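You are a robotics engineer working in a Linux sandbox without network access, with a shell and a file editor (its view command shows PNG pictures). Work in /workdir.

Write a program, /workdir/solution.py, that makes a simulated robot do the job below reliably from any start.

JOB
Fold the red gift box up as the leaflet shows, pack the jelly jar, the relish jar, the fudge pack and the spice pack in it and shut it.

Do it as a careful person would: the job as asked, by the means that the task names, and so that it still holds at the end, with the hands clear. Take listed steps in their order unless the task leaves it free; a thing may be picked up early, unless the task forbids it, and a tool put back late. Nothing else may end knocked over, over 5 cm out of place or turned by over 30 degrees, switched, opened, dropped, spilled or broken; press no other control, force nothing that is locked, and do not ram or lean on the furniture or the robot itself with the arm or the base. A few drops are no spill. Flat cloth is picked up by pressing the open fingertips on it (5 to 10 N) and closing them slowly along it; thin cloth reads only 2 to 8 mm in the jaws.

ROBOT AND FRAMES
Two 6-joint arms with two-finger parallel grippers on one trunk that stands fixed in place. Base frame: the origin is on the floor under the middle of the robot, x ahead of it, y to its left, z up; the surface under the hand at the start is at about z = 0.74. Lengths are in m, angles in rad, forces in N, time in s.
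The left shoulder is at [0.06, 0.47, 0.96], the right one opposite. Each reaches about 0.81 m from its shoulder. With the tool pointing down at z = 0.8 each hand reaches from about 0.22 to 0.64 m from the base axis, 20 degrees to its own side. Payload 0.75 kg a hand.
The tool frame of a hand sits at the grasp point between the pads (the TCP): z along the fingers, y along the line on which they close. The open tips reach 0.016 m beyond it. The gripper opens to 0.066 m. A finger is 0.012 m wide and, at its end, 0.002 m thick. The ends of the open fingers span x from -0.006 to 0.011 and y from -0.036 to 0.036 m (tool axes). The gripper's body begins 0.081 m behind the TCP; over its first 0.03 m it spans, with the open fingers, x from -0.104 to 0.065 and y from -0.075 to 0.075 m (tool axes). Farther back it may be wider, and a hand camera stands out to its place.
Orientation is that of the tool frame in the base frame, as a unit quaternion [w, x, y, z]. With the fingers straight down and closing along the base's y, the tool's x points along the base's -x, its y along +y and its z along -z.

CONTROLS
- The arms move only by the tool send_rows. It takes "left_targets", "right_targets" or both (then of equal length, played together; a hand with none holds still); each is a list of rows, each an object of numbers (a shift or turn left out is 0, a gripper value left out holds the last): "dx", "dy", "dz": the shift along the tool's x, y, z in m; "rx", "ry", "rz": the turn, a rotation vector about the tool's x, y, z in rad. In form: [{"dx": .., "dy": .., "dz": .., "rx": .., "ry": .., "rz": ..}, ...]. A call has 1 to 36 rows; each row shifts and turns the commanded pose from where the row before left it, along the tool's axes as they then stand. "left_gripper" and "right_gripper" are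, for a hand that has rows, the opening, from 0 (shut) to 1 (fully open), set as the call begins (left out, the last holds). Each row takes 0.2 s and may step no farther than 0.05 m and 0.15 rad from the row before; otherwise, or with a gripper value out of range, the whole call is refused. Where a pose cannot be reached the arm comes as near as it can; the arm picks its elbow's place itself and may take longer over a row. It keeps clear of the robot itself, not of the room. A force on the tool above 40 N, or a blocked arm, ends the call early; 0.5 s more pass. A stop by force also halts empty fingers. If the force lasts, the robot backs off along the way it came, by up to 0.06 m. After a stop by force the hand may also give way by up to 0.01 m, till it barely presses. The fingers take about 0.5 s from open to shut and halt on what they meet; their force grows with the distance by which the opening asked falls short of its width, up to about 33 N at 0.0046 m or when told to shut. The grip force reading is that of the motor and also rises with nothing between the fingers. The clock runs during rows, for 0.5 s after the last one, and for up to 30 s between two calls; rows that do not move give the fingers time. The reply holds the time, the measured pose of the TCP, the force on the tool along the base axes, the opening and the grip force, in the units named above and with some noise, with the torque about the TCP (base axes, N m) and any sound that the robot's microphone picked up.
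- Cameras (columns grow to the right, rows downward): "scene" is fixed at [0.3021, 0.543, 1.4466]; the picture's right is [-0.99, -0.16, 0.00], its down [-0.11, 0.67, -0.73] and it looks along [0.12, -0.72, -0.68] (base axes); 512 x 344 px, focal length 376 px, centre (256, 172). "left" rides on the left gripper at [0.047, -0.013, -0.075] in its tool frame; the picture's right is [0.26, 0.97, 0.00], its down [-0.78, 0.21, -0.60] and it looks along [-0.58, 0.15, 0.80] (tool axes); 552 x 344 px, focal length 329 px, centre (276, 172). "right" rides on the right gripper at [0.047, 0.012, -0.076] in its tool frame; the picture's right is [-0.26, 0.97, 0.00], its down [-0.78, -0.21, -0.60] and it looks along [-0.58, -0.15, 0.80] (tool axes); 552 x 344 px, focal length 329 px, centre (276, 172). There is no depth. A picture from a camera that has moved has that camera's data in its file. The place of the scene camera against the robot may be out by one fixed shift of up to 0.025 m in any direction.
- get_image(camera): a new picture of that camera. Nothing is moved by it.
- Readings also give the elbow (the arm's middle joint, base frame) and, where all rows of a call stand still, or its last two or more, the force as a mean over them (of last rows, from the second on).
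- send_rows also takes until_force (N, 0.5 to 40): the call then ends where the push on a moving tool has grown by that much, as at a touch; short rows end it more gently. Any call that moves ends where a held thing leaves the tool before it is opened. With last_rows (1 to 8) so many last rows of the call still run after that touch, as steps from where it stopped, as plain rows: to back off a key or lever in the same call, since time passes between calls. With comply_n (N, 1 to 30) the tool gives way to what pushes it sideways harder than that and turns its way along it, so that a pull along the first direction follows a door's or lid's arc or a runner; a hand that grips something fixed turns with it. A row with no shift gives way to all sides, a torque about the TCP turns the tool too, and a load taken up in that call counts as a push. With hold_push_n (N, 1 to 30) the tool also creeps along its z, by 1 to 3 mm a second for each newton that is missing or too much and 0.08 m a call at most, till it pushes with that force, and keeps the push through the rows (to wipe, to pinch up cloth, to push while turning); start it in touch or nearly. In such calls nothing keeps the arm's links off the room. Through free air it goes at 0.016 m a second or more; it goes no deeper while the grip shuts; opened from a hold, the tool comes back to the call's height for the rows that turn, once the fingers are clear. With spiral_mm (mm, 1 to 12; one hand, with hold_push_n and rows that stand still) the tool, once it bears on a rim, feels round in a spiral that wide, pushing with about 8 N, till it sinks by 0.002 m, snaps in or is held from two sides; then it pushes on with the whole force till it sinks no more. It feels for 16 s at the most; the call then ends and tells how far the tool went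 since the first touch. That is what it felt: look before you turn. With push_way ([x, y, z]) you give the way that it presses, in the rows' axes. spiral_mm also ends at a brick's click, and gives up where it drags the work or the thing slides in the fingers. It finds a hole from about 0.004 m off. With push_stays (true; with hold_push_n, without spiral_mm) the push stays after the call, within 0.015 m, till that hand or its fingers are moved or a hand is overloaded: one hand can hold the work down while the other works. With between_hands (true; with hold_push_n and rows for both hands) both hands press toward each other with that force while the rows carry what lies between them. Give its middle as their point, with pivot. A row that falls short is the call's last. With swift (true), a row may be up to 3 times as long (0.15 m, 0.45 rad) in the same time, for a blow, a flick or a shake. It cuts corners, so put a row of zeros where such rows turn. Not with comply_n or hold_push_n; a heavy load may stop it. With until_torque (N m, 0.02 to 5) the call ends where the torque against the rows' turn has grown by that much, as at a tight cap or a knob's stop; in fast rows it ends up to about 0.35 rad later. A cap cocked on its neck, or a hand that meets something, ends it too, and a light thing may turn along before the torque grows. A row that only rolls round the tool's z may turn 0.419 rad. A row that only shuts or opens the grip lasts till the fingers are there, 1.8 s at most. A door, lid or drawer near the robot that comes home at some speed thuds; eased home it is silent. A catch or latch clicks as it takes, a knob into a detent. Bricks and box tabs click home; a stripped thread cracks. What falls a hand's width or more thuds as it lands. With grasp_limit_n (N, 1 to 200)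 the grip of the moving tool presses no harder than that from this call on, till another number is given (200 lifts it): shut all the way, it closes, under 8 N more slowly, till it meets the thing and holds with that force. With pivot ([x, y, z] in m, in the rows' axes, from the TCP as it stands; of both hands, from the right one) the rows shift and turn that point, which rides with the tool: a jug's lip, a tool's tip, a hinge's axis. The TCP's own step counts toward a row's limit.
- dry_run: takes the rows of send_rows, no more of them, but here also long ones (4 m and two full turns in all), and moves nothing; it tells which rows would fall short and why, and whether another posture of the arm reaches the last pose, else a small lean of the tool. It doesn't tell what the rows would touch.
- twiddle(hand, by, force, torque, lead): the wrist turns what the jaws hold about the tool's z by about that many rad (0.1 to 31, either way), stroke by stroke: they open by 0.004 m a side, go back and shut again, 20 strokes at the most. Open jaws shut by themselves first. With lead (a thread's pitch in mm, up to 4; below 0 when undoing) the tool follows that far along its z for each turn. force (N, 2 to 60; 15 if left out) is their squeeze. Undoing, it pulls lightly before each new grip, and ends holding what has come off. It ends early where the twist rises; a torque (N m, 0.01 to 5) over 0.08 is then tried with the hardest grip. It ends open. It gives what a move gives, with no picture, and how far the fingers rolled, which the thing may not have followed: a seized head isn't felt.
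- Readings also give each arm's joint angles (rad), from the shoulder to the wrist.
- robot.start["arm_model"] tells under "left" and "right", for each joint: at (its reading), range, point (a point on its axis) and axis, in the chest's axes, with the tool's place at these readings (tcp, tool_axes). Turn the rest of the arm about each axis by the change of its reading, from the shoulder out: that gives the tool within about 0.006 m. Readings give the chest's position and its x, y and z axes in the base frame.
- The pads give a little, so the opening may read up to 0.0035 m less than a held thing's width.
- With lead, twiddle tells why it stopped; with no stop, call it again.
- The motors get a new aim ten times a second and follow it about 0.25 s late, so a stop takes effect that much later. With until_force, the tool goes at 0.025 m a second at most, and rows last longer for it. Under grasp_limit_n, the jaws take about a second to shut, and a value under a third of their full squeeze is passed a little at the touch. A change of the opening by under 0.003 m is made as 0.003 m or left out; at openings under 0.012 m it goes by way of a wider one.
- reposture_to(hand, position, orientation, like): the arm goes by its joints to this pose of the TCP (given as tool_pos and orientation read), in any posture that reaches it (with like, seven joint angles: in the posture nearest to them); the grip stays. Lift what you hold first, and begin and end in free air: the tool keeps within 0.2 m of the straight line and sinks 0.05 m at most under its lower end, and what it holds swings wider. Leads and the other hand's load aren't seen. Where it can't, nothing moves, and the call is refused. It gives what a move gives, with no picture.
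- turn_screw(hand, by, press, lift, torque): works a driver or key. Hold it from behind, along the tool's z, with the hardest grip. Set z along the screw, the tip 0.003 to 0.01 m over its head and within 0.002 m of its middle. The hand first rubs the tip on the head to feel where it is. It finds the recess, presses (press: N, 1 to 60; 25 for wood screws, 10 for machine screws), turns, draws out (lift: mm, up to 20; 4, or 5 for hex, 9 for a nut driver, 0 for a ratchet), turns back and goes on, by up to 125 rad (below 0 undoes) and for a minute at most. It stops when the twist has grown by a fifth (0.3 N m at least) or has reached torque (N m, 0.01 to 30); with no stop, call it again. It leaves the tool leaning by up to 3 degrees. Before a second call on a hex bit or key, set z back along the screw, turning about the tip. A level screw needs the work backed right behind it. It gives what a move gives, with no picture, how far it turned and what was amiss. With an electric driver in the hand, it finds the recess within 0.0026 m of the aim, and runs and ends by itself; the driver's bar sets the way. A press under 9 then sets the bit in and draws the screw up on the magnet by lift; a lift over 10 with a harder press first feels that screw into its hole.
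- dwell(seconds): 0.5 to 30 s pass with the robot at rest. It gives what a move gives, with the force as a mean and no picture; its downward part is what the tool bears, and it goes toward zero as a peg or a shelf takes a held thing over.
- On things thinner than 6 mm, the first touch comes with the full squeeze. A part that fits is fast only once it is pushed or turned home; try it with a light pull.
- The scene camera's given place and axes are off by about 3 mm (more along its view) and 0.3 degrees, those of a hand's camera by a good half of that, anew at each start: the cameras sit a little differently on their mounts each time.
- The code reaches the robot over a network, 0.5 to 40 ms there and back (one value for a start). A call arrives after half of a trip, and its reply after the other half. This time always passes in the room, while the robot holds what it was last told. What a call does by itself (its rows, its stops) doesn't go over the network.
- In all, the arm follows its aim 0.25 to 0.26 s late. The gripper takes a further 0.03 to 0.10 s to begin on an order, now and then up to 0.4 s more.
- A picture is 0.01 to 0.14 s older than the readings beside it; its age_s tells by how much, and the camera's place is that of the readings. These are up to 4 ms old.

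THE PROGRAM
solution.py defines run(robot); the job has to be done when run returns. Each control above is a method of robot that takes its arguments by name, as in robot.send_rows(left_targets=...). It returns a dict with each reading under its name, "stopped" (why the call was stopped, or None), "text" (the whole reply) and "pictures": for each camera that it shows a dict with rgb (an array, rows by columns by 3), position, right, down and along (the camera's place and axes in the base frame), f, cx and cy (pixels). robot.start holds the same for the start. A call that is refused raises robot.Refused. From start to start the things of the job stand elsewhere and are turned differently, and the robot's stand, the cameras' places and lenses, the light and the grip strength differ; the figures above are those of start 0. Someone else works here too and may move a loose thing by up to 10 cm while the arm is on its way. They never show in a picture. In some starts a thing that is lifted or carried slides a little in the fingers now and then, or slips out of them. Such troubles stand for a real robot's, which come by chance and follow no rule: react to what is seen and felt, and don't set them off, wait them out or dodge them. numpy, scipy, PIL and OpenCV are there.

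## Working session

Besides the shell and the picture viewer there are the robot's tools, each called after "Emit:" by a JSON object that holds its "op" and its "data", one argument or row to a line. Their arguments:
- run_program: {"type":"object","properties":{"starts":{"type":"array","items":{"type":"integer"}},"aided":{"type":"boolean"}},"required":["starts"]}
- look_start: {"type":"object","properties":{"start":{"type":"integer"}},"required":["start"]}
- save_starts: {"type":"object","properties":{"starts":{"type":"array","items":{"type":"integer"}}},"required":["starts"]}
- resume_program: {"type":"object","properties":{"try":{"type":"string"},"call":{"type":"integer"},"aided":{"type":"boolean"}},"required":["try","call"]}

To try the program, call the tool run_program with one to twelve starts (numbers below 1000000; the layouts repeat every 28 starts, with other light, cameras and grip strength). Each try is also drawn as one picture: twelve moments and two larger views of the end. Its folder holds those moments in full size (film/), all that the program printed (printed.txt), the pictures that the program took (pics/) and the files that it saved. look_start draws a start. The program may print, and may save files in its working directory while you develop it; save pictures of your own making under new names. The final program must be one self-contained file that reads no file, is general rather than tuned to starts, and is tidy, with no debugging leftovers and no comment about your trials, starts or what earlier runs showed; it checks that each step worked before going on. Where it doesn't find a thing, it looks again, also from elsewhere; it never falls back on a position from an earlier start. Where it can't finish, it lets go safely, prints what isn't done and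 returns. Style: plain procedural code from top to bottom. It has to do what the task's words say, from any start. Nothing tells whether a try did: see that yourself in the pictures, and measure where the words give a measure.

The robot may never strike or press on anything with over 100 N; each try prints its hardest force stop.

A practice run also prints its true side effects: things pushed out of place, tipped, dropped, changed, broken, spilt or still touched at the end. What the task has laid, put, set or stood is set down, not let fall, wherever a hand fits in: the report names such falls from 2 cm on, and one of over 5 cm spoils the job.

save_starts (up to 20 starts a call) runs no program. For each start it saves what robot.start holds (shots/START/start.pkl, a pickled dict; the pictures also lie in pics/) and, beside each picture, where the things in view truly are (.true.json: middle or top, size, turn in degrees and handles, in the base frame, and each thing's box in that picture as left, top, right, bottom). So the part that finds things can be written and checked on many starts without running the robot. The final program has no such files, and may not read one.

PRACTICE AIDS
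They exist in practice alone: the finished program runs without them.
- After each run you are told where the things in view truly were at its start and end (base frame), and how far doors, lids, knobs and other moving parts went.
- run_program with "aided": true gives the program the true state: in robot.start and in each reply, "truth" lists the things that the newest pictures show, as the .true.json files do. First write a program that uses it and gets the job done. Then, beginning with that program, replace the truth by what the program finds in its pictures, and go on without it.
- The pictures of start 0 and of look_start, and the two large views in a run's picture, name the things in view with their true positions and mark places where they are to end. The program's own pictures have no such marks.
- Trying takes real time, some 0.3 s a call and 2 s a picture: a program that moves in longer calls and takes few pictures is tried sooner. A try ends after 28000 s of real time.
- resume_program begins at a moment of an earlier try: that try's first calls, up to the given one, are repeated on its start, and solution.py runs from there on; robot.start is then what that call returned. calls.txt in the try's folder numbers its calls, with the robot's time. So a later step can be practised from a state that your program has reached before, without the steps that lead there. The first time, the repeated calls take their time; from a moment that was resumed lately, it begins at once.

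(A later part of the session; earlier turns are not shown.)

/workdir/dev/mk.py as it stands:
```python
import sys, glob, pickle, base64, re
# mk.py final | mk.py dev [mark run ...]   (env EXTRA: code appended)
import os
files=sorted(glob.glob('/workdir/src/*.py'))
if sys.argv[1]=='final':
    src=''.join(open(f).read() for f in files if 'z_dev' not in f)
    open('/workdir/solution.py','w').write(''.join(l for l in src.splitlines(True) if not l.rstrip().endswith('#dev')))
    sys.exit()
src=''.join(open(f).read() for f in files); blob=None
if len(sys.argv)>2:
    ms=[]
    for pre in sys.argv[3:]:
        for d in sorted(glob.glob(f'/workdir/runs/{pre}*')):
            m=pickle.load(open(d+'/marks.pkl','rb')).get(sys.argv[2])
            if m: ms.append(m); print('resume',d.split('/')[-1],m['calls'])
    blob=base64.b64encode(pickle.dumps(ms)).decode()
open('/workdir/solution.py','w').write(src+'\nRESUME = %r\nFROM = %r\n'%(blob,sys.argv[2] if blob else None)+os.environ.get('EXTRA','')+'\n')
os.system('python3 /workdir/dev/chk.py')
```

Emit:
{"op": "run_program", "data": {
  "starts": [100,101,102,103,104,105,106,107,108,109]
}}

```text
start 100: the program ran to its end; ended at 853 s after 452 calls; force stops 0; side effects: none; picture: runs/075_start100/film.png
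truly, at the start (base frame, m): red gift box middle [0.316, -0.018, 0.741], turned -81.0 degrees; jelly jar middle [0.481, 0.254, 0.76], turned -15.0 degrees; red gift box inside top [0.319, -0.018, 0.743], turned -81.0 degrees; relish jar middle [0.468, -0.225, 0.76], turned 135.0 degrees; fudge pack middle [0.57, 0.22, 0.75], turned 140.0 degrees; spice pack middle [0.565, -0.192, 0.75], turned 5.0 degrees; red gift box right outer wall middle [0.336, -0.148, 0.741], turned to 0.0 degrees (shut 90.0, open 0.0); red gift box right wall top middle [0.342, -0.183, 0.741], turned to 0.0 degrees (shut 90.0, open 0.0); red gift box right inner wall middle [0.348, -0.218, 0.741], turned to 0.0 degrees (shut 90.0, open 0.0); red gift box right front ear middle [0.241, -0.156, 0.741], turned to -0.0 degrees (shut 90.0, open 0.0); red gift box right back ear middle [0.429, -0.125, 0.741], turned to 0.0 degrees (shut 90.0, open 0.0); red gift box front wall middle [0.221, -0.034, 0.741], turned to 0.0 degrees (shut 90.0, open 0.0); red gift box back wall middle [0.411, -0.003, 0.741], turned to -0.0 degrees (shut 90.0, open 0.0); red gift box left wall top middle [0.289, 0.146, 0.741], turned to 0.0 degrees (shut 90.0, open 0.0); red gift box left outer wall middle [0.295, 0.111, 0.741], turned to 0.0 degrees (shut 90.0, open 0.0); red gift box left inner wall middle [0.283, 0.181, 0.741], turned to 0.0 degrees (shut 90.0, open 0.0)
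truly, at the end (base frame, m): red gift box left wall top middle [0.411, 0.096, 0.807], turned to 88.4 degrees (shut 90.0, open 0.0); red gift box right wall top middle [0.422, -0.094, 0.807], turned to 87.6 degrees (shut 90.0, open 0.0); red gift box left outer wall middle [0.411, 0.099, 0.774], turned to 89.6 degrees (shut 90.0, open 0.0); red gift box right outer wall middle [0.423, -0.097, 0.774], turned to 89.6 degrees (shut 90.0, open 0.0); red gift box left inner wall middle [0.411, 0.092, 0.775], turned to 91.0 degrees (shut 90.0, open 0.0); red gift box left lid wing middle [0.411, 0.087, 0.78], turned to 92.3 degrees (shut 90.0, open 0.0); red gift box right inner wall middle [0.422, -0.09, 0.775], turned to 91.8 degrees (shut 90.0, open 0.0); red gift box right lid wing middle [0.422, -0.086, 0.78], turned to 90.3 degrees (shut 90.0, open 0.0); red gift box front wall middle [0.352, -0.003, 0.774], turned to 89.2 degrees (shut 90.0, open 0.0); red gift box lid middle [0.417, 0.001, 0.804], turned to 90.9 degrees (shut 90.0, open 0.0); red gift box back wall middle [0.48, 0.005, 0.774], turned to 91.1 degrees (shut 90.0, open 0.0)
truly, parts that move: red gift box right outer wall turns from 90 (shut) to 0 (open) degrees: 0 at the start, -5.6 to 90.4 on the way, 89.6 at the end; red gift box right wall top turns from 90 (shut) to 0 (open) degrees: 0 at the start, -0.5 to 99.1 on the way, 87.6 at the end; red gift box right inner wall turns from 90 (shut) to 0 (open) degrees: 0 at the start, 0 to 110.2 on the way, 91.8 at the end; red gift box right front ear turns from 90 (shut) to 0 (open) degrees: -0 at the start, -31.1 to 159.9 on the way, 89.6 at the end; red gift box right back ear turns from 90 (shut) to 0 (open) degrees: 0 at the start, -7.1 to 149.3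 on the way, 89.6 at the end; red gift box front wall turns from 90 (shut) to 0 (open) degrees: 0 at the start, 0 to 92.1 on the way, 89.2 at the end; red gift box back wall turns from 90 (shut) to 0 (open) degrees: -0 at the start, -0 to 139.4 on the way, 91.1 at the end; red gift box left wall top turns from 90 (shut) to 0 (open) degrees: 0 at the start, -0.6 to 98.7 on the way, 88.4 at the end
The box is folded, packed and shut.

start 101: the program ran to its end; ended at 903 s after 470 calls; force stops 0; side effects: none; picture: runs/075_start101/film.png
truly, at the start (base frame, m): red gift box middle [0.278, -0.03, 0.741], turned -80.0 degrees; jelly jar middle [0.549, 0.223, 0.76], turned 127.0 degrees; red gift box inside top [0.282, -0.03, 0.743], turned -80.0 degrees; relish jar middle [0.483, -0.202, 0.76], turned 4.0 degrees; fudge pack middle [0.399, 0.178, 0.75], turned 154.0 degrees; spice pack middle [0.614, -0.247, 0.75], turned -178.0 degrees; red gift box right back ear middle [0.393, -0.136, 0.741], turned to 0.0 degrees (shut 90.0, open 0.0); red gift box right wall top middle [0.306, -0.195, 0.741], turned to 0.0 degrees (shut 90.0, open 0.0); red gift box right outer wall middle [0.3, -0.159, 0.741], turned to 0.0 degrees (shut 90.0, open 0.0); red gift box left back ear middle [0.352, 0.108, 0.741], turned to 0.0 degrees (shut 90.0, open 0.0); red gift box right inner wall middle [0.312, -0.23, 0.741], turned to 0.0 degrees (shut 90.0, open 0.0); red gift box left outer wall middle [0.256, 0.099, 0.741], turned to 0.0 degrees (shut 90.0, open 0.0); red gift box left wall top middle [0.25, 0.134, 0.741], turned to 0.0 degrees (shut 90.0, open 0.0); red gift box right lid wing middle [0.487, -0.108, 0.741], turned to 0.0 degrees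 (shut 90.0, open 0.0); red gift box left inner wall middle [0.244, 0.169, 0.741], turned to 0.0 degrees (shut 90.0, open 0.0); red gift box left lid wing middle [0.45, 0.112, 0.741], turned to 0.0 degrees (shut 90.0, open 0.0)
truly, at the end (base frame, m): red gift box left wall top middle [0.404, 0.104, 0.807], turned to 89.5 degrees (shut 90.0, open 0.0); red gift box right wall top middle [0.407, -0.087, 0.807], turned to 88.7 degrees (shut 90.0, open 0.0); red gift box left outer wall middle [0.404, 0.107, 0.774], turned to 89.6 degrees (shut 90.0, open 0.0); red gift box left lid wing middle [0.404, 0.095, 0.78], turned to 90.2 degrees (shut 90.0, open 0.0); red gift box right outer wall middle [0.407, -0.09, 0.774], turned to 89.6 degrees (shut 90.0, open 0.0); red gift box right inner wall middle [0.407, -0.083, 0.775], turned to 90.7 degrees (shut 90.0, open 0.0); red gift box right lid wing middle [0.407, -0.077, 0.78], turned to 94.2 degrees (shut 90.0, open 0.0); red gift box front wall middle [0.341, 0.007, 0.774], turned to 89.2 degrees (shut 90.0, open 0.0); red gift box lid middle [0.406, 0.008, 0.804], turned to 90.9 degrees (shut 90.0, open 0.0); red gift box back wall middle [0.469, 0.009, 0.774], turned to 91.1 degrees (shut 90.0, open 0.0)
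truly, parts that move: red gift box right back ear turns from 90 (shut) to 0 (open) degrees: 0 at the start, -7.4 to 151.1 on the way, 89.6 at the end; red gift box right wall top turns from 90 (shut) to 0 (open) degrees: 0 at the start, -10.8 to 98.8 on the way, 88.7 at the end; red gift box right outer wall turns from 90 (shut) to 0 (open) degrees: 0 at the start, -4.2 to 90.5 on the way, 89.6 at the end; red gift box left back ear turns from 90 (shut) to 0 (open) degrees: 0 at the start, -27.3 to 149.4 on the way, 89.6 at the end; red gift box right inner wall turns from 90 (shut) to 0 (open) degrees: 0 at the start, -18.9 to 109.9 on the way, 90.7 at the end; red gift box left outer wall turns from 90 (shut) to 0 (open) degrees: 0 at the start, -5.3 to 90.4 on the way, 89.6 at the end; red gift box left wall top turns from 90 (shut) to 0 (open) degrees: 0 at the start, -5 to 98.6 on the way, 89.5 at the end; red gift box right lid wing turns from 90 (shut) to 0 (open) degrees: 0 at the start, 0 to 157.6 on the way, 94.2 at the end
The box is folded, packed and shut.

start 102: the program ran to its end; ended at 914 s after 484 calls; force stops 3, the hardest at 40 N; side effects: none; picture: runs/075_start102/film.png
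truly, at the start (base frame, m): red gift box middle [0.3, -0.069, 0.741], turned -98.0 degrees; jelly jar middle [0.582, 0.146, 0.76], turned -24.0 degrees; red gift box inside top [0.304, -0.07, 0.743], turned -98.0 degrees; relish jar middle [0.405, -0.35, 0.76], turned -102.0 degrees; fudge pack middle [0.566, 0.249, 0.75], turned -66.0 degrees; spice pack middle [0.575, -0.248, 0.75], turned 33.0 degrees; red gift box right outer wall middle [0.282, -0.199, 0.741], turned to 0.0 degrees (shut 90.0, open 0.0); red gift box right back ear middle [0.377, -0.204, 0.741], turned to 0.0 degrees (shut 90.0, open 0.0); red gift box right wall top middle [0.277, -0.234, 0.741], turned to 0.0 degrees (shut 90.0, open 0.0); red gift box right inner wall middle [0.272, -0.269, 0.741], turned to 0.0 degrees (shut 90.0, open 0.0); red gift box back wall middle [0.396, -0.082, 0.741], turned to -0.0 degrees (shut 90.0, open 0.0); red gift box right front ear middle [0.189, -0.179, 0.741], turned to -0.0 degrees (shut 90.0, open 0.0); red gift box front wall middle [0.204, -0.056, 0.741], turned to 0.0 degrees (shut 90.0, open 0.0); red gift box right lid wing middle [0.475, -0.205, 0.741], turned to 0.0 degrees (shut 90.0, open 0.0); red gift box lid middle [0.489, -0.095, 0.741], turned to -0.0 degrees (shut 90.0, open 0.0); red gift box left outer wall middle [0.318, 0.061, 0.741], turned to 0.0 degrees (shut 90.0, open 0.0)
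truly, at the end (base frame, m): red gift box right wall top middle [0.423, -0.094, 0.807], turned to 89.2 degrees (shut 90.0, open 0.0); red gift box left wall top middle [0.42, 0.096, 0.807], turned to 87.7 degrees (shut 90.0, open 0.0); red gift box right outer wall middle [0.423, -0.098, 0.774], turned to 89.6 degrees (shut 90.0, open 0.0); red gift box left outer wall middle [0.42, 0.099, 0.774], turned to 89.6 degrees (shut 90.0, open 0.0); red gift box right inner wall middle [0.423, -0.09, 0.775], turned to 90.1 degrees (shut 90.0, open 0.0); red gift box right lid wing middle [0.423, -0.085, 0.78], turned to 92.3 degrees (shut 90.0, open 0.0); red gift box left inner wall middle [0.42, 0.092, 0.775], turned to 91.7 degrees (shut 90.0, open 0.0); red gift box left lid wing middle [0.421, 0.087, 0.78], turned to 92.0 degrees (shut 90.0, open 0.0); red gift box front wall middle [0.357, 0.0, 0.774], turned to 89.2 degrees (shut 90.0, open 0.0); red gift box lid middle [0.422, 0.001, 0.804], turned to 90.9 degrees (shut 90.0, open 0.0); red gift box back wall middle [0.485, 0.002, 0.774], turned to 91.1 degrees (shut 90.0, open 0.0)
truly, parts that move: red gift box right outer wall turns from 90 (shut) to 0 (open) degrees: 0 at the start, -6.5 to 90.4 on the way, 89.6 at the end; red gift box right back ear turns from 90 (shut) to 0 (open) degrees: 0 at the start, -8 to 151.4 on the way, 89.6 at the end; red gift box right wall top turns from 90 (shut) to 0 (open) degrees: 0 at the start, -8.1 to 99.2 on the way, 89.2 at the end; red gift box right inner wall turns from 90 (shut) to 0 (open) degrees: 0 at the start, -10.7 to 108.8 on the way, 90.1 at the end; red gift box back wall turns from 90 (shut) to 0 (open) degrees: -0 at the start, -0 to 139.9 on the way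, 91.1 at the end; red gift box right front ear turns from 90 (shut) to 0 (open) degrees: -0 at the start, -31.6 to 154.5 on the way, 89.6 at the end; red gift box front wall turns from 90 (shut) to 0 (open) degrees: 0 at the start, 0 to 147.7 on the way, 89.2 at the end; red gift box right lid wing turns from 90 (shut) to 0 (open) degrees: 0 at the start, 0 to 154.7 on the way, 92.3 at the end
The box is folded, packed and shut.

start 103: the program ran to its end; ended at 902 s after 480 calls; force stops 0; side effects: none; picture: runs/075_start103/film.png
truly, at the start (base frame, m): red gift box middle [0.293, 0.061, 0.741], turned -76.0 degrees; jelly jar middle [0.446, 0.372, 0.76], turned -81.0 degrees; red gift box inside top [0.297, 0.062, 0.743], turned -76.0 degrees; relish jar middle [0.583, -0.141, 0.76], turned -24.0 degrees; fudge pack middle [0.62, 0.227, 0.75], turned 90.0 degrees; spice pack middle [0.577, -0.223, 0.75], turned 177.0 degrees; red gift box left back ear middle [0.356, 0.204, 0.741], turned to 0.0 degrees (shut 90.0, open 0.0); red gift box left lid wing middle [0.453, 0.215, 0.741], turned to 0.0 degrees (shut 90.0, open 0.0); red gift box left outer wall middle [0.261, 0.188, 0.741], turned to 0.0 degrees (shut 90.0, open 0.0); red gift box left wall top middle [0.253, 0.223, 0.741], turned to 0.0 degrees (shut 90.0, open 0.0); red gift box left inner wall middle [0.244, 0.257, 0.741], turned to 0.0 degrees (shut 90.0, open 0.0); red gift box back wall middle [0.387, 0.084, 0.741], turned to -0.0 degrees (shut 90.0, open 0.0); red gift box lid middle [0.479, 0.107, 0.741], turned to -0.0 degrees (shut 90.0, open 0.0); red gift box right inner wall middle [0.342, -0.135, 0.741], turned to 0.0 degrees (shut 90.0, open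 0.0); red gift box right wall top middle [0.333, -0.101, 0.741], turned to 0.0 degrees (shut 90.0, open 0.0); red gift box right outer wall middle [0.325, -0.066, 0.741], turned to 0.0 degrees (shut 90.0, open 0.0)
truly, at the end (base frame, m): red gift box middle [0.432, 0.001, 0.741], turned -90.0 degrees; red gift box right wall top middle [0.432, -0.094, 0.807], turned to 89.1 degrees (shut 90.0, open 0.0); red gift box left wall top middle [0.431, 0.097, 0.807], turned to 88.7 degrees (shut 90.0, open 0.0); red gift box right outer wall middle [0.433, -0.097, 0.774], turned to 89.6 degrees (shut 90.0, open 0.0); red gift box left outer wall middle [0.431, 0.1, 0.774], turned to 89.6 degrees (shut 90.0, open 0.0); red gift box right inner wall middle [0.432, -0.09, 0.775], turned to 90.3 degrees (shut 90.0, open 0.0); red gift box right lid wing middle [0.432, -0.084, 0.78], turned to 92.7 degrees (shut 90.0, open 0.0); red gift box left inner wall middle [0.431, 0.093, 0.775], turned to 90.7 degrees (shut 90.0, open 0.0); red gift box left lid wing middle [0.431, 0.088, 0.78], turned to 91.6 degrees (shut 90.0, open 0.0); red gift box front wall middle [0.367, 0.001, 0.774], turned to 89.2 degrees (shut 90.0, open 0.0); red gift box lid middle [0.432, 0.001, 0.804], turned to 90.9 degrees (shut 90.0, open 0.0); red gift box back wall middle [0.495, 0.002, 0.774], turned to 91.2 degrees (shut 90.0, open 0.0)
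truly, parts that move: red gift box left back ear turns from 90 (shut) to 0 (open) degrees: 0 at the start, -26.2 to 147.3 on the way, 89.6 at the end; red gift box left lid wing turns from 90 (shut) to 0 (open) degrees: 0 at the start, -0.2 to 153.5 on the way, 91.6 at the end; red gift box left outer wall turns from 90 (shut) to 0 (open) degrees: 0 at the start, -2.7 to 90.4 on the way, 89.6 at the end; red gift box left wall top turns from 90 (shut) to 0 (open) degrees: 0 at the start, -6.7 to 99.3 on the way, 88.7 at the end; red gift box left inner wall turns from 90 (shut) to 0 (open) degrees: 0 at the start, -6.6 to 105.1 on the way, 90.7 at the end; red gift box back wall turns from 90 (shut) to 0 (open) degrees: -0 at the start, -0.1 to 139.2 on the way, 91.2 at the end; red gift box lid turns from 90 (shut) to 0 (open) degrees: -0 at the start, -3.5 to 91 on the way, 90.9 at the end; red gift box right inner wall turns from 90 (shut) to 0 (open) degrees: 0 at the start, 0 to 111.4 on the way, 90.3 at the end
The box is folded, packed and shut.

start 104: the program ran to its end; ended at 567 s after 292 calls; force stops 0; side effects: none; picture: runs/075_start104/film.png
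truly, at the start (base frame, m): red gift box middle [0.293, 0.033, 0.741], turned -117.0 degrees; jelly jar middle [0.374, 0.302, 0.76], turned 106.0 degrees; red gift box inside top [0.297, 0.031, 0.743], turned -117.0 degrees; relish jar middle [0.582, -0.219, 0.76], turned -102.0 degrees; fudge pack middle [0.504, 0.347, 0.75], turned 53.0 degrees; spice pack middle [0.4, -0.242, 0.75], turned 0.0 degrees; red gift box right back ear middle [0.322, -0.12, 0.741], turned to 0.0 degrees (shut 90.0, open 0.0); red gift box left outer wall middle [0.353, 0.15, 0.741], turned to 0.0 degrees (shut 90.0, open 0.0); red gift box left front ear middle [0.265, 0.187, 0.741], turned to -0.0 degrees (shut 90.0, open 0.0); red gift box right lid wing middle [0.414, -0.154, 0.741], turned to 0.0 degrees (shut 90.0, open 0.0); red gift box left wall top middle [0.37, 0.182, 0.741], turned to 0.0 degrees (shut 90.0, open 0.0); red gift box right outer wall middle [0.234, -0.083, 0.741], turned to 0.0 degrees (shut 90.0, open 0.0); red gift box right wall top middle [0.217, -0.115, 0.741], turned to 0.0 degrees (shut 90.0, open 0.0); red gift box left inner wall middle [0.386, 0.213, 0.741], turned to 0.0 degrees (shut 90.0, open 0.0); red gift box back wall middle [0.379, -0.011, 0.741], turned to -0.0 degrees (shut 90.0, open 0.0); red gift box right inner wall middle [0.201, -0.147, 0.741], turned to 0.0 degrees (shut 90.0, open 0.0)
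truly, at the end (base frame, m): red gift box middle [0.415, 0.003, 0.741], turned -85.0 degrees; jelly jar middle [0.579, 0.344, 0.76], turned 121.0 degrees; red gift box inside top [0.419, 0.004, 0.743], turned -85.0 degrees; relish jar middle [0.602, -0.234, 0.76], turned -104.0 degrees; fudge pack middle [0.504, 0.347, 0.75], turned 53.0 degrees; spice pack middle [0.68, -0.247, 0.75], turned 14.0 degrees; red gift box right inner wall middle [0.433, -0.193, 0.773], turned to 9.1 degrees (shut 90.0, open 0.0); red gift box left inner wall middle [0.398, 0.205, 0.742], turned to 0.0 degrees (shut 90.0, open 0.0); red gift box left front ear middle [0.347, 0.121, 0.773], turned to 15.0 degrees (shut 90.0, open 0.0); red gift box right wall top middle [0.43, -0.161, 0.758], turned to 3.6 degrees (shut 90.0, open 0.0); red gift box left wall top middle [0.401, 0.17, 0.742], turned to 0.7 degrees (shut 90.0, open 0.0); red gift box right front ear middle [0.387, -0.099, 0.774], turned to 80.7 degrees (shut 90.0, open 0.0); red gift box left lid wing middle [0.489, 0.122, 0.869], turned to 1.1 degrees (shut 90.0, open 0.0); red gift box left outer wall middle [0.404, 0.134, 0.742], turned to 0.0 degrees (shut 90.0, open 0.0); red gift box right outer wall middle [0.427, -0.126, 0.749], turned to 13.4 degrees (shut 90.0, open 0.0); red gift box left back ear middle [0.448, 0.103, 0.777], turned to 87.2 degrees (shut 90.0, open 0.0)
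truly, parts that move: red gift box right back ear turns from 90 (shut) to 0 (open) degrees: 0 at the start, -7.4 to 150.2 on the way, 79.7 at the end; red gift box left outer wall turns from 90 (shut) to 0 (open) degrees: 0 at the start, -4.9 to 1 on the way, 0 at the end; red gift box left front ear turns from 90 (shut) to 0 (open) degrees: -0 at the start, -26.2 to 19 on the way, 15 at the end; red gift box right lid wing turns from 90 (shut) to 0 (open) degrees: 0 at the start, -1.4 to 0.2 on the way, -1.4 at the end; red gift box left wall top turns from 90 (shut) to 0 (open) degrees: 0 at the start, -0.2 to 1.7 on the way, 0.7 at the end; red gift box right outer wall turns from 90 (shut) to 0 (open) degrees: 0 at the start, -4.7 to 81.4 on the way, 13.4 at the end; red gift box right wall top turns from 90 (shut) to 0 (open) degrees: 0 at the start, -0.3 to 19.6 on the way, 3.6 at the end; red gift box left inner wall turns from 90 (shut) to 0 (open) degrees: 0 at the start, 0 to 2.3 on the way, 0 at the end
Stopped: the tabs of the right wall do not click home. Not done: fold the box; pack the jars and the packs; shut the lid.

start 105: the program ran to its end; ended at 878 s after 464 calls; force stops 0; side effects: none; picture: runs/075_start105/film.png
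truly, at the start (base frame, m): red gift box middle [0.279, 0.031, 0.741], turned -105.0 degrees; jelly jar middle [0.477, 0.21, 0.76], turned 74.0 degrees; red gift box inside top [0.283, 0.03, 0.743], turned -105.0 degrees; relish jar middle [0.553, -0.199, 0.76], turned 84.0 degrees; fudge pack middle [0.539, 0.306, 0.75], turned 157.0 degrees; spice pack middle [0.637, -0.253, 0.75], turned 87.0 degrees; red gift box left inner wall middle [0.332, 0.226, 0.741], turned to 0.0 degrees (shut 90.0, open 0.0); red gift box right back ear middle [0.339, -0.113, 0.741], turned to 0.0 degrees (shut 90.0, open 0.0); red gift box left wall top middle [0.323, 0.192, 0.741], turned to 0.0 degrees (shut 90.0, open 0.0); red gift box left back ear middle [0.403, 0.125, 0.741], turned to 0.0 degrees (shut 90.0, open 0.0); red gift box left outer wall middle [0.313, 0.157, 0.741], turned to 0.0 degrees (shut 90.0, open 0.0); red gift box right outer wall middle [0.245, -0.096, 0.741], turned to 0.0 degrees (shut 90.0, open 0.0); red gift box right lid wing middle [0.436, -0.127, 0.741], turned to 0.0 degrees (shut 90.0, open 0.0); red gift box right wall top middle [0.236, -0.13, 0.741], turned to 0.0 degrees (shut 90.0, open 0.0); red gift box back wall middle [0.372, 0.006, 0.741], turned to -0.0 degrees (shut 90.0, open 0.0); red gift box right inner wall middle [0.226, -0.164, 0.741], turned to 0.0 degrees (shut 90.0, open 0.0)
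truly, at the end (base frame, m): red gift box left wall top middle [0.423, 0.097, 0.807], turned to 90.4 degrees (shut 90.0, open 0.0); red gift box right wall top middle [0.426, -0.094, 0.807], turned to 85.6 degrees (shut 90.0, open 0.0); red gift box left outer wall middle [0.423, 0.1, 0.774], turned to 89.6 degrees (shut 90.0, open 0.0); red gift box right outer wall middle [0.426, -0.097, 0.774], turned to 89.6 degrees (shut 90.0, open 0.0); red gift box left inner wall middle [0.423, 0.093, 0.774], turned to 89.0 degrees (shut 90.0, open 0.0); red gift box left lid wing middle [0.423, 0.088, 0.78], turned to 91.3 degrees (shut 90.0, open 0.0); red gift box right inner wall middle [0.426, -0.09, 0.775], turned to 93.7 degrees (shut 90.0, open 0.0); red gift box right lid wing middle [0.426, -0.085, 0.78], turned to 91.5 degrees (shut 90.0, open 0.0); red gift box front wall middle [0.36, 0.001, 0.774], turned to 89.2 degrees (shut 90.0, open 0.0); red gift box lid middle [0.424, 0.002, 0.804], turned to 90.9 degrees (shut 90.0, open 0.0); red gift box back wall middle [0.488, 0.003, 0.774], turned to 91.1 degrees (shut 90.0, open 0.0)
truly, parts that move: red gift box left inner wall turns from 90 (shut) to 0 (open) degrees: 0 at the start, -11.2 to 107.5 on the way, 89 at the end; red gift box right back ear turns from 90 (shut) to 0 (open) degrees: 0 at the start, -7.2 to 149.8 on the way, 89.6 at the end; red gift box left wall top turns from 90 (shut) to 0 (open) degrees: 0 at the start, -11.8 to 99.3 on the way, 90.4 at the end; red gift box left back ear turns from 90 (shut) to 0 (open) degrees: 0 at the start, -27.1 to 148.8 on the way, 89.6 at the end; red gift box left outer wall turns from 90 (shut) to 0 (open) degrees: 0 at the start, -4.1 to 90.4 on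 the way, 89.6 at the end; red gift box right outer wall turns from 90 (shut) to 0 (open) degrees: 0 at the start, -3.9 to 90.4 on the way, 89.6 at the end; red gift box right lid wing turns from 90 (shut) to 0 (open) degrees: 0 at the start, 0 to 153.4 on the way, 91.5 at the end; red gift box right wall top turns from 90 (shut) to 0 (open) degrees: 0 at the start, -0.3 to 95.9 on the way, 85.6 at the end
The box is folded, packed and shut.

start 106: the program ran to its end; ended at 869 s after 453 calls; force stops 0; side effects: none; picture: runs/075_start106/film.png
truly, at the start (base frame, m): red gift box middle [0.334, -0.049, 0.741], turned -116.0 degrees; jelly jar middle [0.302, 0.185, 0.76], turned -68.0 degrees; red gift box inside top [0.338, -0.05, 0.743], turned -116.0 degrees; relish jar middle [0.377, -0.347, 0.76], turned -2.0 degrees; fudge pack middle [0.538, 0.181, 0.75], turned -61.0 degrees; spice pack middle [0.494, -0.364, 0.75], turned -172.0 degrees; red gift box right back ear middle [0.366, -0.201, 0.741], turned to 0.0 degrees (shut 90.0, open 0.0); red gift box left outer wall middle [0.392, 0.069, 0.741], turned to 0.0 degrees (shut 90.0, open 0.0); red gift box left front ear middle [0.303, 0.104, 0.741], turned to -0.0 degrees (shut 90.0, open 0.0); red gift box right wall top middle [0.261, -0.199, 0.741], turned to 0.0 degrees (shut 90.0, open 0.0); red gift box left wall top middle [0.407, 0.102, 0.741], turned to 0.0 degrees (shut 90.0, open 0.0); red gift box right outer wall middle [0.277, -0.166, 0.741], turned to 0.0 degrees (shut 90.0, open 0.0); red gift box right inner wall middle [0.246, -0.23, 0.741], turned to 0.0 degrees (shut 90.0, open 0.0); red gift box right lid wing middle [0.459, -0.233, 0.741], turned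 to 0.0 degrees (shut 90.0, open 0.0); red gift box left inner wall middle [0.423, 0.133, 0.741], turned to 0.0 degrees (shut 90.0, open 0.0); red gift box front wall middle [0.248, -0.006, 0.741], turned to 0.0 degrees (shut 90.0, open 0.0)
truly, at the end (base frame, m): red gift box middle [0.418, 0.004, 0.741], turned -88.0 degrees; red gift box left wall top middle [0.415, 0.099, 0.807], turned to 88.5 degrees (shut 90.0, open 0.0); red gift box right wall top middle [0.42, -0.092, 0.807], turned to 87.2 degrees (shut 90.0, open 0.0); red gift box left outer wall middle [0.415, 0.102, 0.774], turned to 89.6 degrees (shut 90.0, open 0.0); red gift box left inner wall middle [0.415, 0.095, 0.775], turned to 90.9 degrees (shut 90.0, open 0.0); red gift box left lid wing middle [0.415, 0.089, 0.78], turned to 92.4 degrees (shut 90.0, open 0.0); red gift box right outer wall middle [0.42, -0.095, 0.774], turned to 89.6 degrees (shut 90.0, open 0.0); red gift box right inner wall middle [0.42, -0.088, 0.775], turned to 92.2 degrees (shut 90.0, open 0.0); red gift box right lid wing middle [0.42, -0.081, 0.78], turned to 95.2 degrees (shut 90.0, open 0.0); red gift box front wall middle [0.353, 0.002, 0.774], turned to 89.2 degrees (shut 90.0, open 0.0); red gift box lid middle [0.418, 0.004, 0.804], turned to 90.9 degrees (shut 90.0, open 0.0); red gift box back wall middle [0.481, 0.005, 0.774], turned to 91.1 degrees (shut 90.0, open 0.0)
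truly, parts that move: red gift box right back ear turns from 90 (shut) to 0 (open) degrees: 0 at the start, -6.8 to 146.5 on the way, 89.6 at the end; red gift box left outer wall turns from 90 (shut) to 0 (open) degrees: 0 at the start, -3.4 to 90.4 on the way, 89.6 at the end; red gift box left front ear turns from 90 (shut) to 0 (open) degrees: -0 at the start, -19.9 to 160 on the way, 89.8 at the end; red gift box right wall top turns from 90 (shut) to 0 (open) degrees: 0 at the start, -0.2 to 97.7 on the way, 87.2 at the end; red gift box left wall top turns from 90 (shut) to 0 (open) degrees: 0 at the start, -0.2 to 99 on the way, 88.5 at the end; red gift box right outer wall turns from 90 (shut) to 0 (open) degrees: 0 at the start, -2.8 to 90.4 on the way, 89.6 at the end; red gift box right inner wall turns from 90 (shut) to 0 (open) degrees: 0 at the start, 0 to 108.2 on the way, 92.2 at the end; red gift box right lid wing turns from 90 (shut) to 0 (open) degrees: 0 at the start, 0 to 159.3 on the way, 95.2 at the end
The box is folded, packed and shut.

start 107: the program ran to its end; ended at 922 s after 488 calls; force stops 0; side effects: none; picture: runs/075_start107/film.png
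truly, at the start (base frame, m): red gift box middle [0.33, 0.036, 0.741], turned -117.0 degrees; jelly jar middle [0.441, 0.276, 0.76], turned 0.0 degrees; red gift box inside top [0.333, 0.034, 0.743], turned -117.0 degrees; relish jar middle [0.637, -0.193, 0.76], turned -137.0 degrees; fudge pack middle [0.582, 0.141, 0.75], turned 107.0 degrees; spice pack middle [0.555, -0.261, 0.75], turned -88.0 degrees; red gift box right back ear middle [0.358, -0.118, 0.741], turned to 0.0 degrees (shut 90.0, open 0.0); red gift box right lid wing middle [0.45, -0.151, 0.741], turned to 0.0 degrees (shut 90.0, open 0.0); red gift box right wall top middle [0.253, -0.112, 0.741], turned to 0.0 degrees (shut 90.0, open 0.0); red gift box right inner wall middle [0.237, -0.144, 0.741], turned to 0.0 degrees (shut 90.0, open 0.0); red gift box right outer wall middle [0.27, -0.08, 0.741], turned to 0.0 degrees (shut 90.0, open 0.0); red gift box lid middle [0.5, -0.052, 0.741], turned to -0.0 degrees (shut 90.0, open 0.0); red gift box back wall middle [0.416, -0.008, 0.741], turned to -0.0 degrees (shut 90.0, open 0.0); red gift box left front ear middle [0.302, 0.19, 0.741], turned to -0.0 degrees (shut 90.0, open 0.0); red gift box left outer wall middle [0.39, 0.152, 0.741], turned to 0.0 degrees (shut 90.0, open 0.0); red gift box left wall top middle [0.406, 0.184, 0.741], turned to 0.0 degrees (shut 90.0, open 0.0)
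truly, at the end (base frame, m): red gift box left wall top middle [0.427, 0.099, 0.807], turned to 87.7 degrees (shut 90.0, open 0.0); red gift box right wall top middle [0.442, -0.09, 0.807], turned to 83.9 degrees (shut 90.0, open 0.0); red gift box left outer wall middle [0.427, 0.103, 0.774], turned to 89.6 degrees (shut 90.0, open 0.0); red gift box left inner wall middle [0.427, 0.096, 0.775], turned to 91.7 degrees (shut 90.0, open 0.0); red gift box right outer wall middle [0.443, -0.094, 0.774], turned to 89.6 degrees (shut 90.0, open 0.0); red gift box left lid wing middle [0.428, 0.091, 0.78], turned to 91.4 degrees (shut 90.0, open 0.0); red gift box right inner wall middle [0.442, -0.087, 0.775], turned to 95.5 degrees (shut 90.0, open 0.0); red gift box right lid wing middle [0.442, -0.082, 0.78], turned to 90.9 degrees (shut 90.0, open 0.0); red gift box front wall middle [0.371, -0.001, 0.774], turned to 89.2 degrees (shut 90.0, open 0.0); red gift box lid middle [0.435, 0.005, 0.804], turned to 90.9 degrees (shut 90.0, open 0.0); red gift box back wall middle [0.498, 0.01, 0.774], turned to 91.2 degrees (shut 90.0, open 0.0)
truly, parts that move: red gift box right back ear turns from 90 (shut) to 0 (open) degrees: 0 at the start, -7.3 to 151.1 on the way, 89.6 at the end; red gift box right lid wing turns from 90 (shut) to 0 (open) degrees: 0 at the start, 0 to 152.3 on the way, 90.9 at the end; red gift box right wall top turns from 90 (shut) to 0 (open) degrees: 0 at the start, -0.4 to 96.5 on the way, 83.9 at the end; red gift box right inner wall turns from 90 (shut) to 0 (open) degrees: 0 at the start, 0 to 111.5 on the way, 95.5 at the end; red gift box right outer wall turns from 90 (shut) to 0 (open) degrees: 0 at the start, -4.5 to 90.4 on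 the way, 89.6 at the end; red gift box lid turns from 90 (shut) to 0 (open) degrees: -0 at the start, -4.3 to 91 on the way, 90.9 at the end; red gift box back wall turns from 90 (shut) to 0 (open) degrees: -0 at the start, -0.2 to 139.5 on the way, 91.2 at the end; red gift box left front ear turns from 90 (shut) to 0 (open) degrees: -0 at the start, -24.8 to 146.1 on the way, 89.6 at the end
The box is folded, packed and shut.

start 108: the program ran to its end; ended at 926 s after 501 calls; force stops 0; side effects: none; picture: runs/075_start108/film.png
truly, at the start (base frame, m): red gift box middle [0.293, 0.028, 0.741], turned -96.0 degrees; jelly jar middle [0.492, 0.311, 0.76], turned 5.0 degrees; red gift box inside top [0.297, 0.028, 0.743], turned -96.0 degrees; relish jar middle [0.299, -0.237, 0.76], turned -107.0 degrees; fudge pack middle [0.54, 0.2, 0.75], turned 149.0 degrees; spice pack middle [0.655, -0.14, 0.75], turned -61.0 degrees; red gift box right back ear middle [0.375, -0.104, 0.741], turned to 0.0 degrees (shut 90.0, open 0.0); red gift box right outer wall middle [0.28, -0.102, 0.741], turned to 0.0 degrees (shut 90.0, open 0.0); red gift box right wall top middle [0.277, -0.138, 0.741], turned to 0.0 degrees (shut 90.0, open 0.0); red gift box left inner wall middle [0.312, 0.229, 0.741], turned to 0.0 degrees (shut 90.0, open 0.0); red gift box left wall top middle [0.309, 0.194, 0.741], turned to 0.0 degrees (shut 90.0, open 0.0); red gift box left back ear middle [0.399, 0.142, 0.741], turned to 0.0 degrees (shut 90.0, open 0.0); red gift box right inner wall middle [0.273, -0.173, 0.741], turned to 0.0 degrees (shut 90.0, open 0.0); red gift box back wall middle [0.389, 0.019, 0.741], turned to -0.0 degrees (shut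 90.0, open 0.0); red gift box left outer wall middle [0.305, 0.159, 0.741], turned to 0.0 degrees (shut 90.0, open 0.0); red gift box right lid wing middle [0.474, -0.101, 0.741], turned to 0.0 degrees (shut 90.0, open 0.0)
truly, at the end (base frame, m): red gift box right wall top middle [0.416, -0.096, 0.807], turned to 89.2 degrees (shut 90.0, open 0.0); red gift box left wall top middle [0.412, 0.095, 0.807], turned to 89.6 degrees (shut 90.0, open 0.0); red gift box right outer wall middle [0.416, -0.099, 0.774], turned to 89.6 degrees (shut 90.0, open 0.0); red gift box right lid wing middle [0.416, -0.086, 0.78], turned to 93.5 degrees (shut 90.0, open 0.0); red gift box left outer wall middle [0.412, 0.098, 0.774], turned to 89.6 degrees (shut 90.0, open 0.0); red gift box left inner wall middle [0.412, 0.091, 0.775], turned to 89.7 degrees (shut 90.0, open 0.0); red gift box left lid wing middle [0.412, 0.086, 0.78], turned to 90.7 degrees (shut 90.0, open 0.0); red gift box front wall middle [0.349, -0.002, 0.774], turned to 89.2 degrees (shut 90.0, open 0.0); red gift box lid middle [0.414, -0.001, 0.804], turned to 90.8 degrees (shut 90.0, open 0.0); red gift box back wall middle [0.477, 0.001, 0.774], turned to 91.1 degrees (shut 90.0, open 0.0)
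truly, parts that move: red gift box right back ear turns from 90 (shut) to 0 (open) degrees: 0 at the start, -7.5 to 146.9 on the way, 89.6 at the end; red gift box right outer wall turns from 90 (shut) to 0 (open) degrees: 0 at the start, -4.2 to 90.4 on the way, 89.6 at the end; red gift box right wall top turns from 90 (shut) to 0 (open) degrees: 0 at the start, -8.9 to 99.3 on the way, 89.2 at the end; red gift box left inner wall turns from 90 (shut) to 0 (open) degrees: 0 at the start, -1.7 to 109.4 on the way, 89.7 at the end; red gift box left wall top turns from 90 (shut) to 0 (open) degrees: 0 at the start, -4.7 to 99.1 on the way, 89.6 at the end; red gift box left back ear turns from 90 (shut) to 0 (open) degrees: 0 at the start, -26.3 to 142.9 on the way, 89.6 at the end; red gift box right inner wall turns from 90 (shut) to 0 (open) degrees: 0 at the start, -9 to 110.4 on the way, 90.2 at the end; red gift box back wall turns from 90 (shut) to 0 (open) degrees: -0 at the start, -0 to 139.6 on the way, 91.1 at the end
The box is folded, packed and shut.

start 109: the program ran to its end; ended at 957 s after 514 calls; force stops 0; side effects: none; picture: runs/075_start109/film.png
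truly, at the start (base frame, m): red gift box middle [0.295, -0.053, 0.741], turned -72.0 degrees; jelly jar middle [0.435, 0.18, 0.76], turned 146.0 degrees; red gift box inside top [0.299, -0.051, 0.743], turned -72.0 degrees; relish jar middle [0.605, -0.196, 0.76], turned -109.0 degrees; fudge pack middle [0.538, 0.192, 0.75], turned 53.0 degrees; spice pack middle [0.369, -0.338, 0.75], turned -150.0 degrees; red gift box left back ear middle [0.347, 0.094, 0.741], turned to 0.0 degrees (shut 90.0, open 0.0); red gift box left wall top middle [0.243, 0.106, 0.741], turned to 0.0 degrees (shut 90.0, open 0.0); red gift box left outer wall middle [0.254, 0.072, 0.741], turned to 0.0 degrees (shut 90.0, open 0.0); red gift box left lid wing middle [0.443, 0.113, 0.741], turned to 0.0 degrees (shut 90.0, open 0.0); red gift box left inner wall middle [0.232, 0.14, 0.741], turned to 0.0 degrees (shut 90.0, open 0.0); red gift box back wall middle [0.387, -0.023, 0.741], turned to -0.0 degrees (shut 90.0, open 0.0); red gift box lid middle [0.477, 0.007, 0.741], turned to -0.0 degrees (shut 90.0, open 0.0); red gift box left front ear middle [0.166, 0.035, 0.741], turned to -0.0 degrees (shut 90.0, open 0.0); red gift box tuck flap middle [0.564, 0.035, 0.741], turned to -0.0 degrees (shut 90.0, open 0.0); red gift box front wall middle [0.203, -0.082, 0.741], turned to 0.0 degrees (shut 90.0, open 0.0)
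truly, at the end (base frame, m): red gift box right wall top middle [0.434, -0.101, 0.807], turned to 85.2 degrees (shut 90.0, open 0.0); red gift box left wall top middle [0.437, 0.089, 0.807], turned to 88.9 degrees (shut 90.0, open 0.0); red gift box right outer wall middle [0.434, -0.104, 0.774], turned to 89.6 degrees (shut 90.0, open 0.0); red gift box left outer wall middle [0.437, 0.093, 0.774], turned to 89.6 degrees (shut 90.0, open 0.0); red gift box right inner wall middle [0.434, -0.097, 0.775], turned to 94.2 degrees (shut 90.0, open 0.0); red gift box right lid wing middle [0.434, -0.092, 0.78], turned to 91.7 degrees (shut 90.0, open 0.0); red gift box left inner wall middle [0.437, 0.085, 0.775], turned to 90.5 degrees (shut 90.0, open 0.0); red gift box left lid wing middle [0.437, 0.08, 0.78], turned to 91.6 degrees (shut 90.0, open 0.0); red gift box front wall middle [0.371, -0.005, 0.774], turned to 89.2 degrees (shut 90.0, open 0.0); red gift box lid middle [0.436, -0.006, 0.804], turned to 90.8 degrees (shut 90.0, open 0.0); red gift box back wall middle [0.499, -0.007, 0.774], turned to 91.1 degrees (shut 90.0, open 0.0)
truly, parts that move: red gift box left back ear turns from 90 (shut) to 0 (open) degrees: 0 at the start, -25.7 to 152 on the way, 89.6 at the end; red gift box left wall top turns from 90 (shut) to 0 (open) degrees: 0 at the start, -12.8 to 99 on the way, 88.9 at the end; red gift box left outer wall turns from 90 (shut) to 0 (open) degrees: 0 at the start, -3.7 to 90.4 on the way, 89.6 at the end; red gift box left lid wing turns from 90 (shut) to 0 (open) degrees: 0 at the start, -2.6 to 153.4 on the way, 91.6 at the end; red gift box left inner wall turns from 90 (shut) to 0 (open) degrees: 0 at the start, -11.1 to 112.3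 on the way, 90.5 at the end; red gift box back wall turns from 90 (shut) to 0 (open) degrees: -0 at the start, -0 to 139.3 on the way, 91.1 at the end; red gift box lid turns from 90 (shut) to 0 (open) degrees: -0 at the start, -3.6 to 91 on the way, 90.8 at the end; red gift box left front ear turns from 90 (shut) to 0 (open) degrees: -0 at the start, -26.4 to 162.4 on the way, 89.6 at the end
The box is folded, packed and shut.
```

```bash
cd /workdir; cp solution.py old/final_075.py; cp -r src old/src16; python3 dev/mk.py dev
```

```text
dups []
unused []
```

View /workdir/runs/075_start104/film.png

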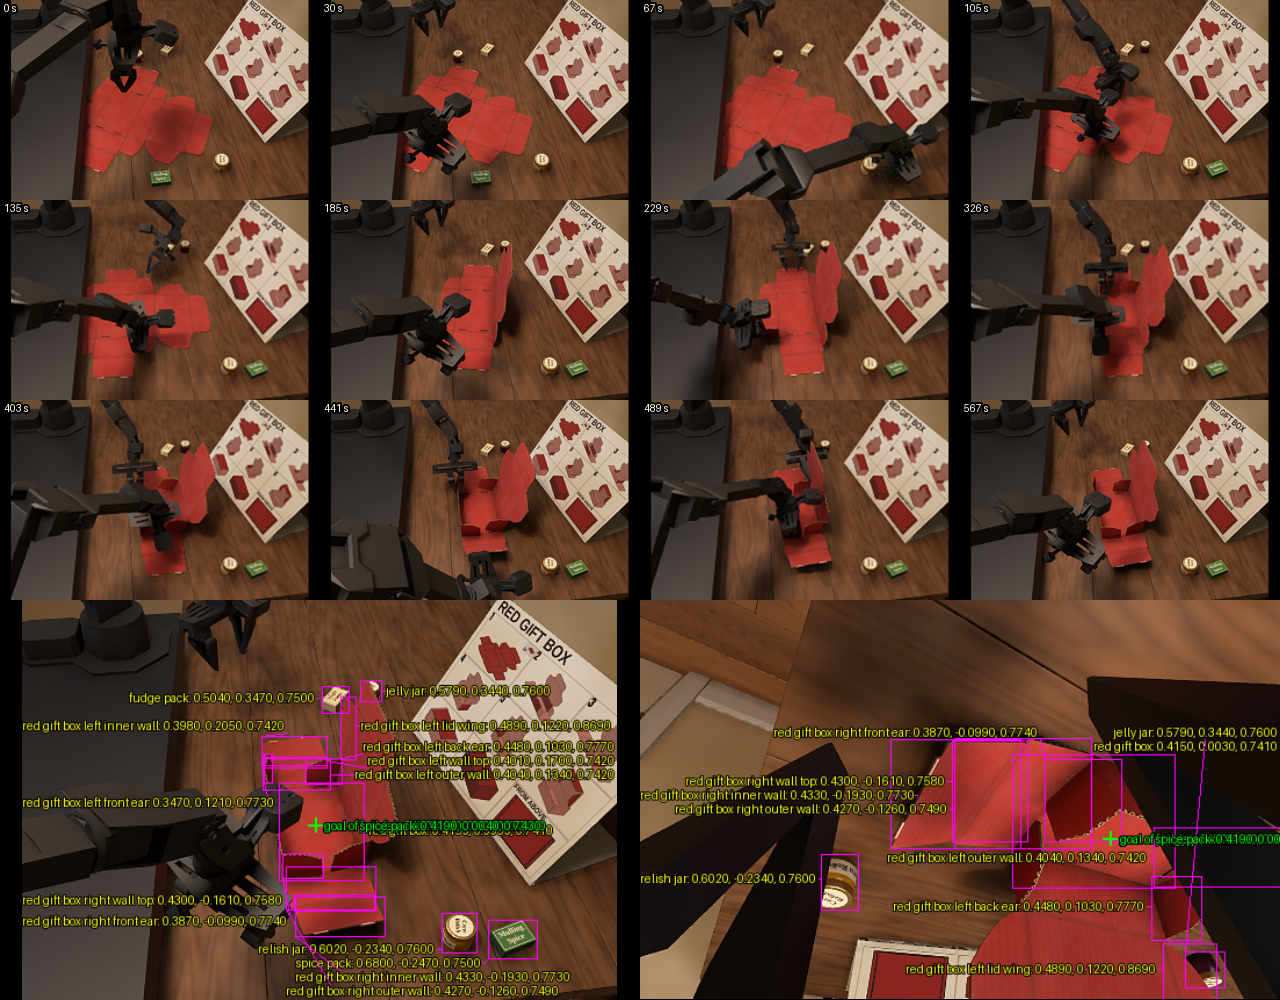

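View /workdir/runs/075_start107/film.png

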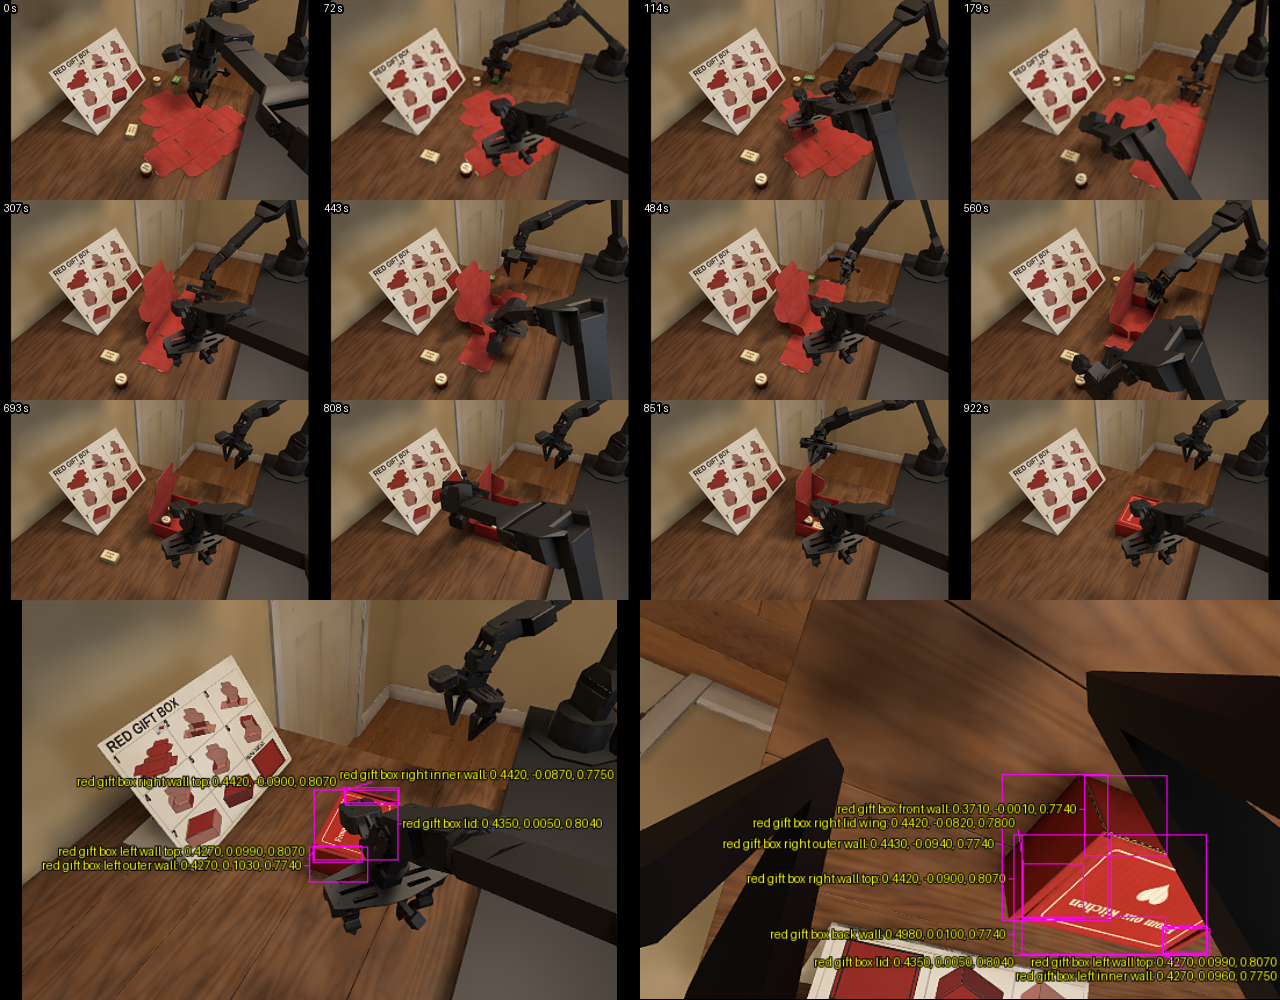

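Emit:
{"op": "run_program", "data": {
  "starts": [104],
  "aided": true
}}

```text
start 104: the program ran to its end; ended at 876 s after 499 calls; force stops 0; side effects: none; picture: runs/076_start104/film.png
truly, at the start (base frame, m): red gift box middle [0.293, 0.033, 0.741], turned -117.0 degrees; jelly jar middle [0.374, 0.302, 0.76], turned 106.0 degrees; red gift box inside top [0.297, 0.031, 0.743], turned -117.0 degrees; relish jar middle [0.582, -0.219, 0.76], turned -102.0 degrees; fudge pack middle [0.504, 0.347, 0.75], turned 53.0 degrees; spice pack middle [0.4, -0.242, 0.75], turned 0.0 degrees; red gift box right back ear middle [0.322, -0.12, 0.741], turned to 0.0 degrees (shut 90.0, open 0.0); red gift box left outer wall middle [0.353, 0.15, 0.741], turned to 0.0 degrees (shut 90.0, open 0.0); red gift box left front ear middle [0.265, 0.187, 0.741], turned to -0.0 degrees (shut 90.0, open 0.0); red gift box right lid wing middle [0.414, -0.154, 0.741], turned to 0.0 degrees (shut 90.0, open 0.0); red gift box left wall top middle [0.37, 0.182, 0.741], turned to 0.0 degrees (shut 90.0, open 0.0); red gift box right outer wall middle [0.234, -0.083, 0.741], turned to 0.0 degrees (shut 90.0, open 0.0); red gift box right wall top middle [0.217, -0.115, 0.741], turned to 0.0 degrees (shut 90.0, open 0.0); red gift box left inner wall middle [0.386, 0.213, 0.741], turned to 0.0 degrees (shut 90.0, open 0.0); red gift box back wall middle [0.379, -0.011, 0.741], turned to -0.0 degrees (shut 90.0, open 0.0); red gift box right inner wall middle [0.201, -0.147, 0.741], turned to 0.0 degrees (shut 90.0, open 0.0)
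truly, at the end (base frame, m): red gift box left wall top middle [0.42, 0.097, 0.807], turned to 88.4 degrees (shut 90.0, open 0.0); red gift box right wall top middle [0.429, -0.093, 0.807], turned to 87.5 degrees (shut 90.0, open 0.0); red gift box left outer wall middle [0.42, 0.1, 0.774], turned to 89.6 degrees (shut 90.0, open 0.0); red gift box right outer wall middle [0.43, -0.097, 0.774], turned to 89.6 degrees (shut 90.0, open 0.0); red gift box right inner wall middle [0.429, -0.089, 0.775], turned to 91.8 degrees (shut 90.0, open 0.0); red gift box left inner wall middle [0.42, 0.093, 0.775], turned to 91.0 degrees (shut 90.0, open 0.0); red gift box right lid wing middle [0.429, -0.084, 0.78], turned to 93.1 degrees (shut 90.0, open 0.0); red gift box left lid wing middle [0.421, 0.088, 0.78], turned to 92.0 degrees (shut 90.0, open 0.0); red gift box front wall middle [0.36, -0.001, 0.774], turned to 89.2 degrees (shut 90.0, open 0.0); red gift box lid middle [0.425, 0.002, 0.804], turned to 90.9 degrees (shut 90.0, open 0.0); red gift box back wall middle [0.488, 0.005, 0.774], turned to 91.2 degrees (shut 90.0, open 0.0)
truly, parts that move: red gift box right back ear turns from 90 (shut) to 0 (open) degrees: 0 at the start, -7.3 to 147.8 on the way, 89.6 at the end; red gift box left outer wall turns from 90 (shut) to 0 (open) degrees: 0 at the start, -4.6 to 90.4 on the way, 89.6 at the end; red gift box left front ear turns from 90 (shut) to 0 (open) degrees: -0 at the start, -25.6 to 156.5 on the way, 89.6 at the end; red gift box right lid wing turns from 90 (shut) to 0 (open) degrees: 0 at the start, 0 to 156.1 on the way, 93.1 at the end; red gift box left wall top turns from 90 (shut) to 0 (open) degrees: 0 at the start, -0.2 to 99.2 on the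 way, 88.4 at the end; red gift box right outer wall turns from 90 (shut) to 0 (open) degrees: 0 at the start, -4.9 to 90.4 on the way, 89.6 at the end; red gift box right wall top turns from 90 (shut) to 0 (open) degrees: 0 at the start, -0.2 to 97.9 on the way, 87.5 at the end; red gift box left inner wall turns from 90 (shut) to 0 (open) degrees: 0 at the start, 0 to 107.2 on the way, 91 at the end
The box is folded, packed and shut.
```

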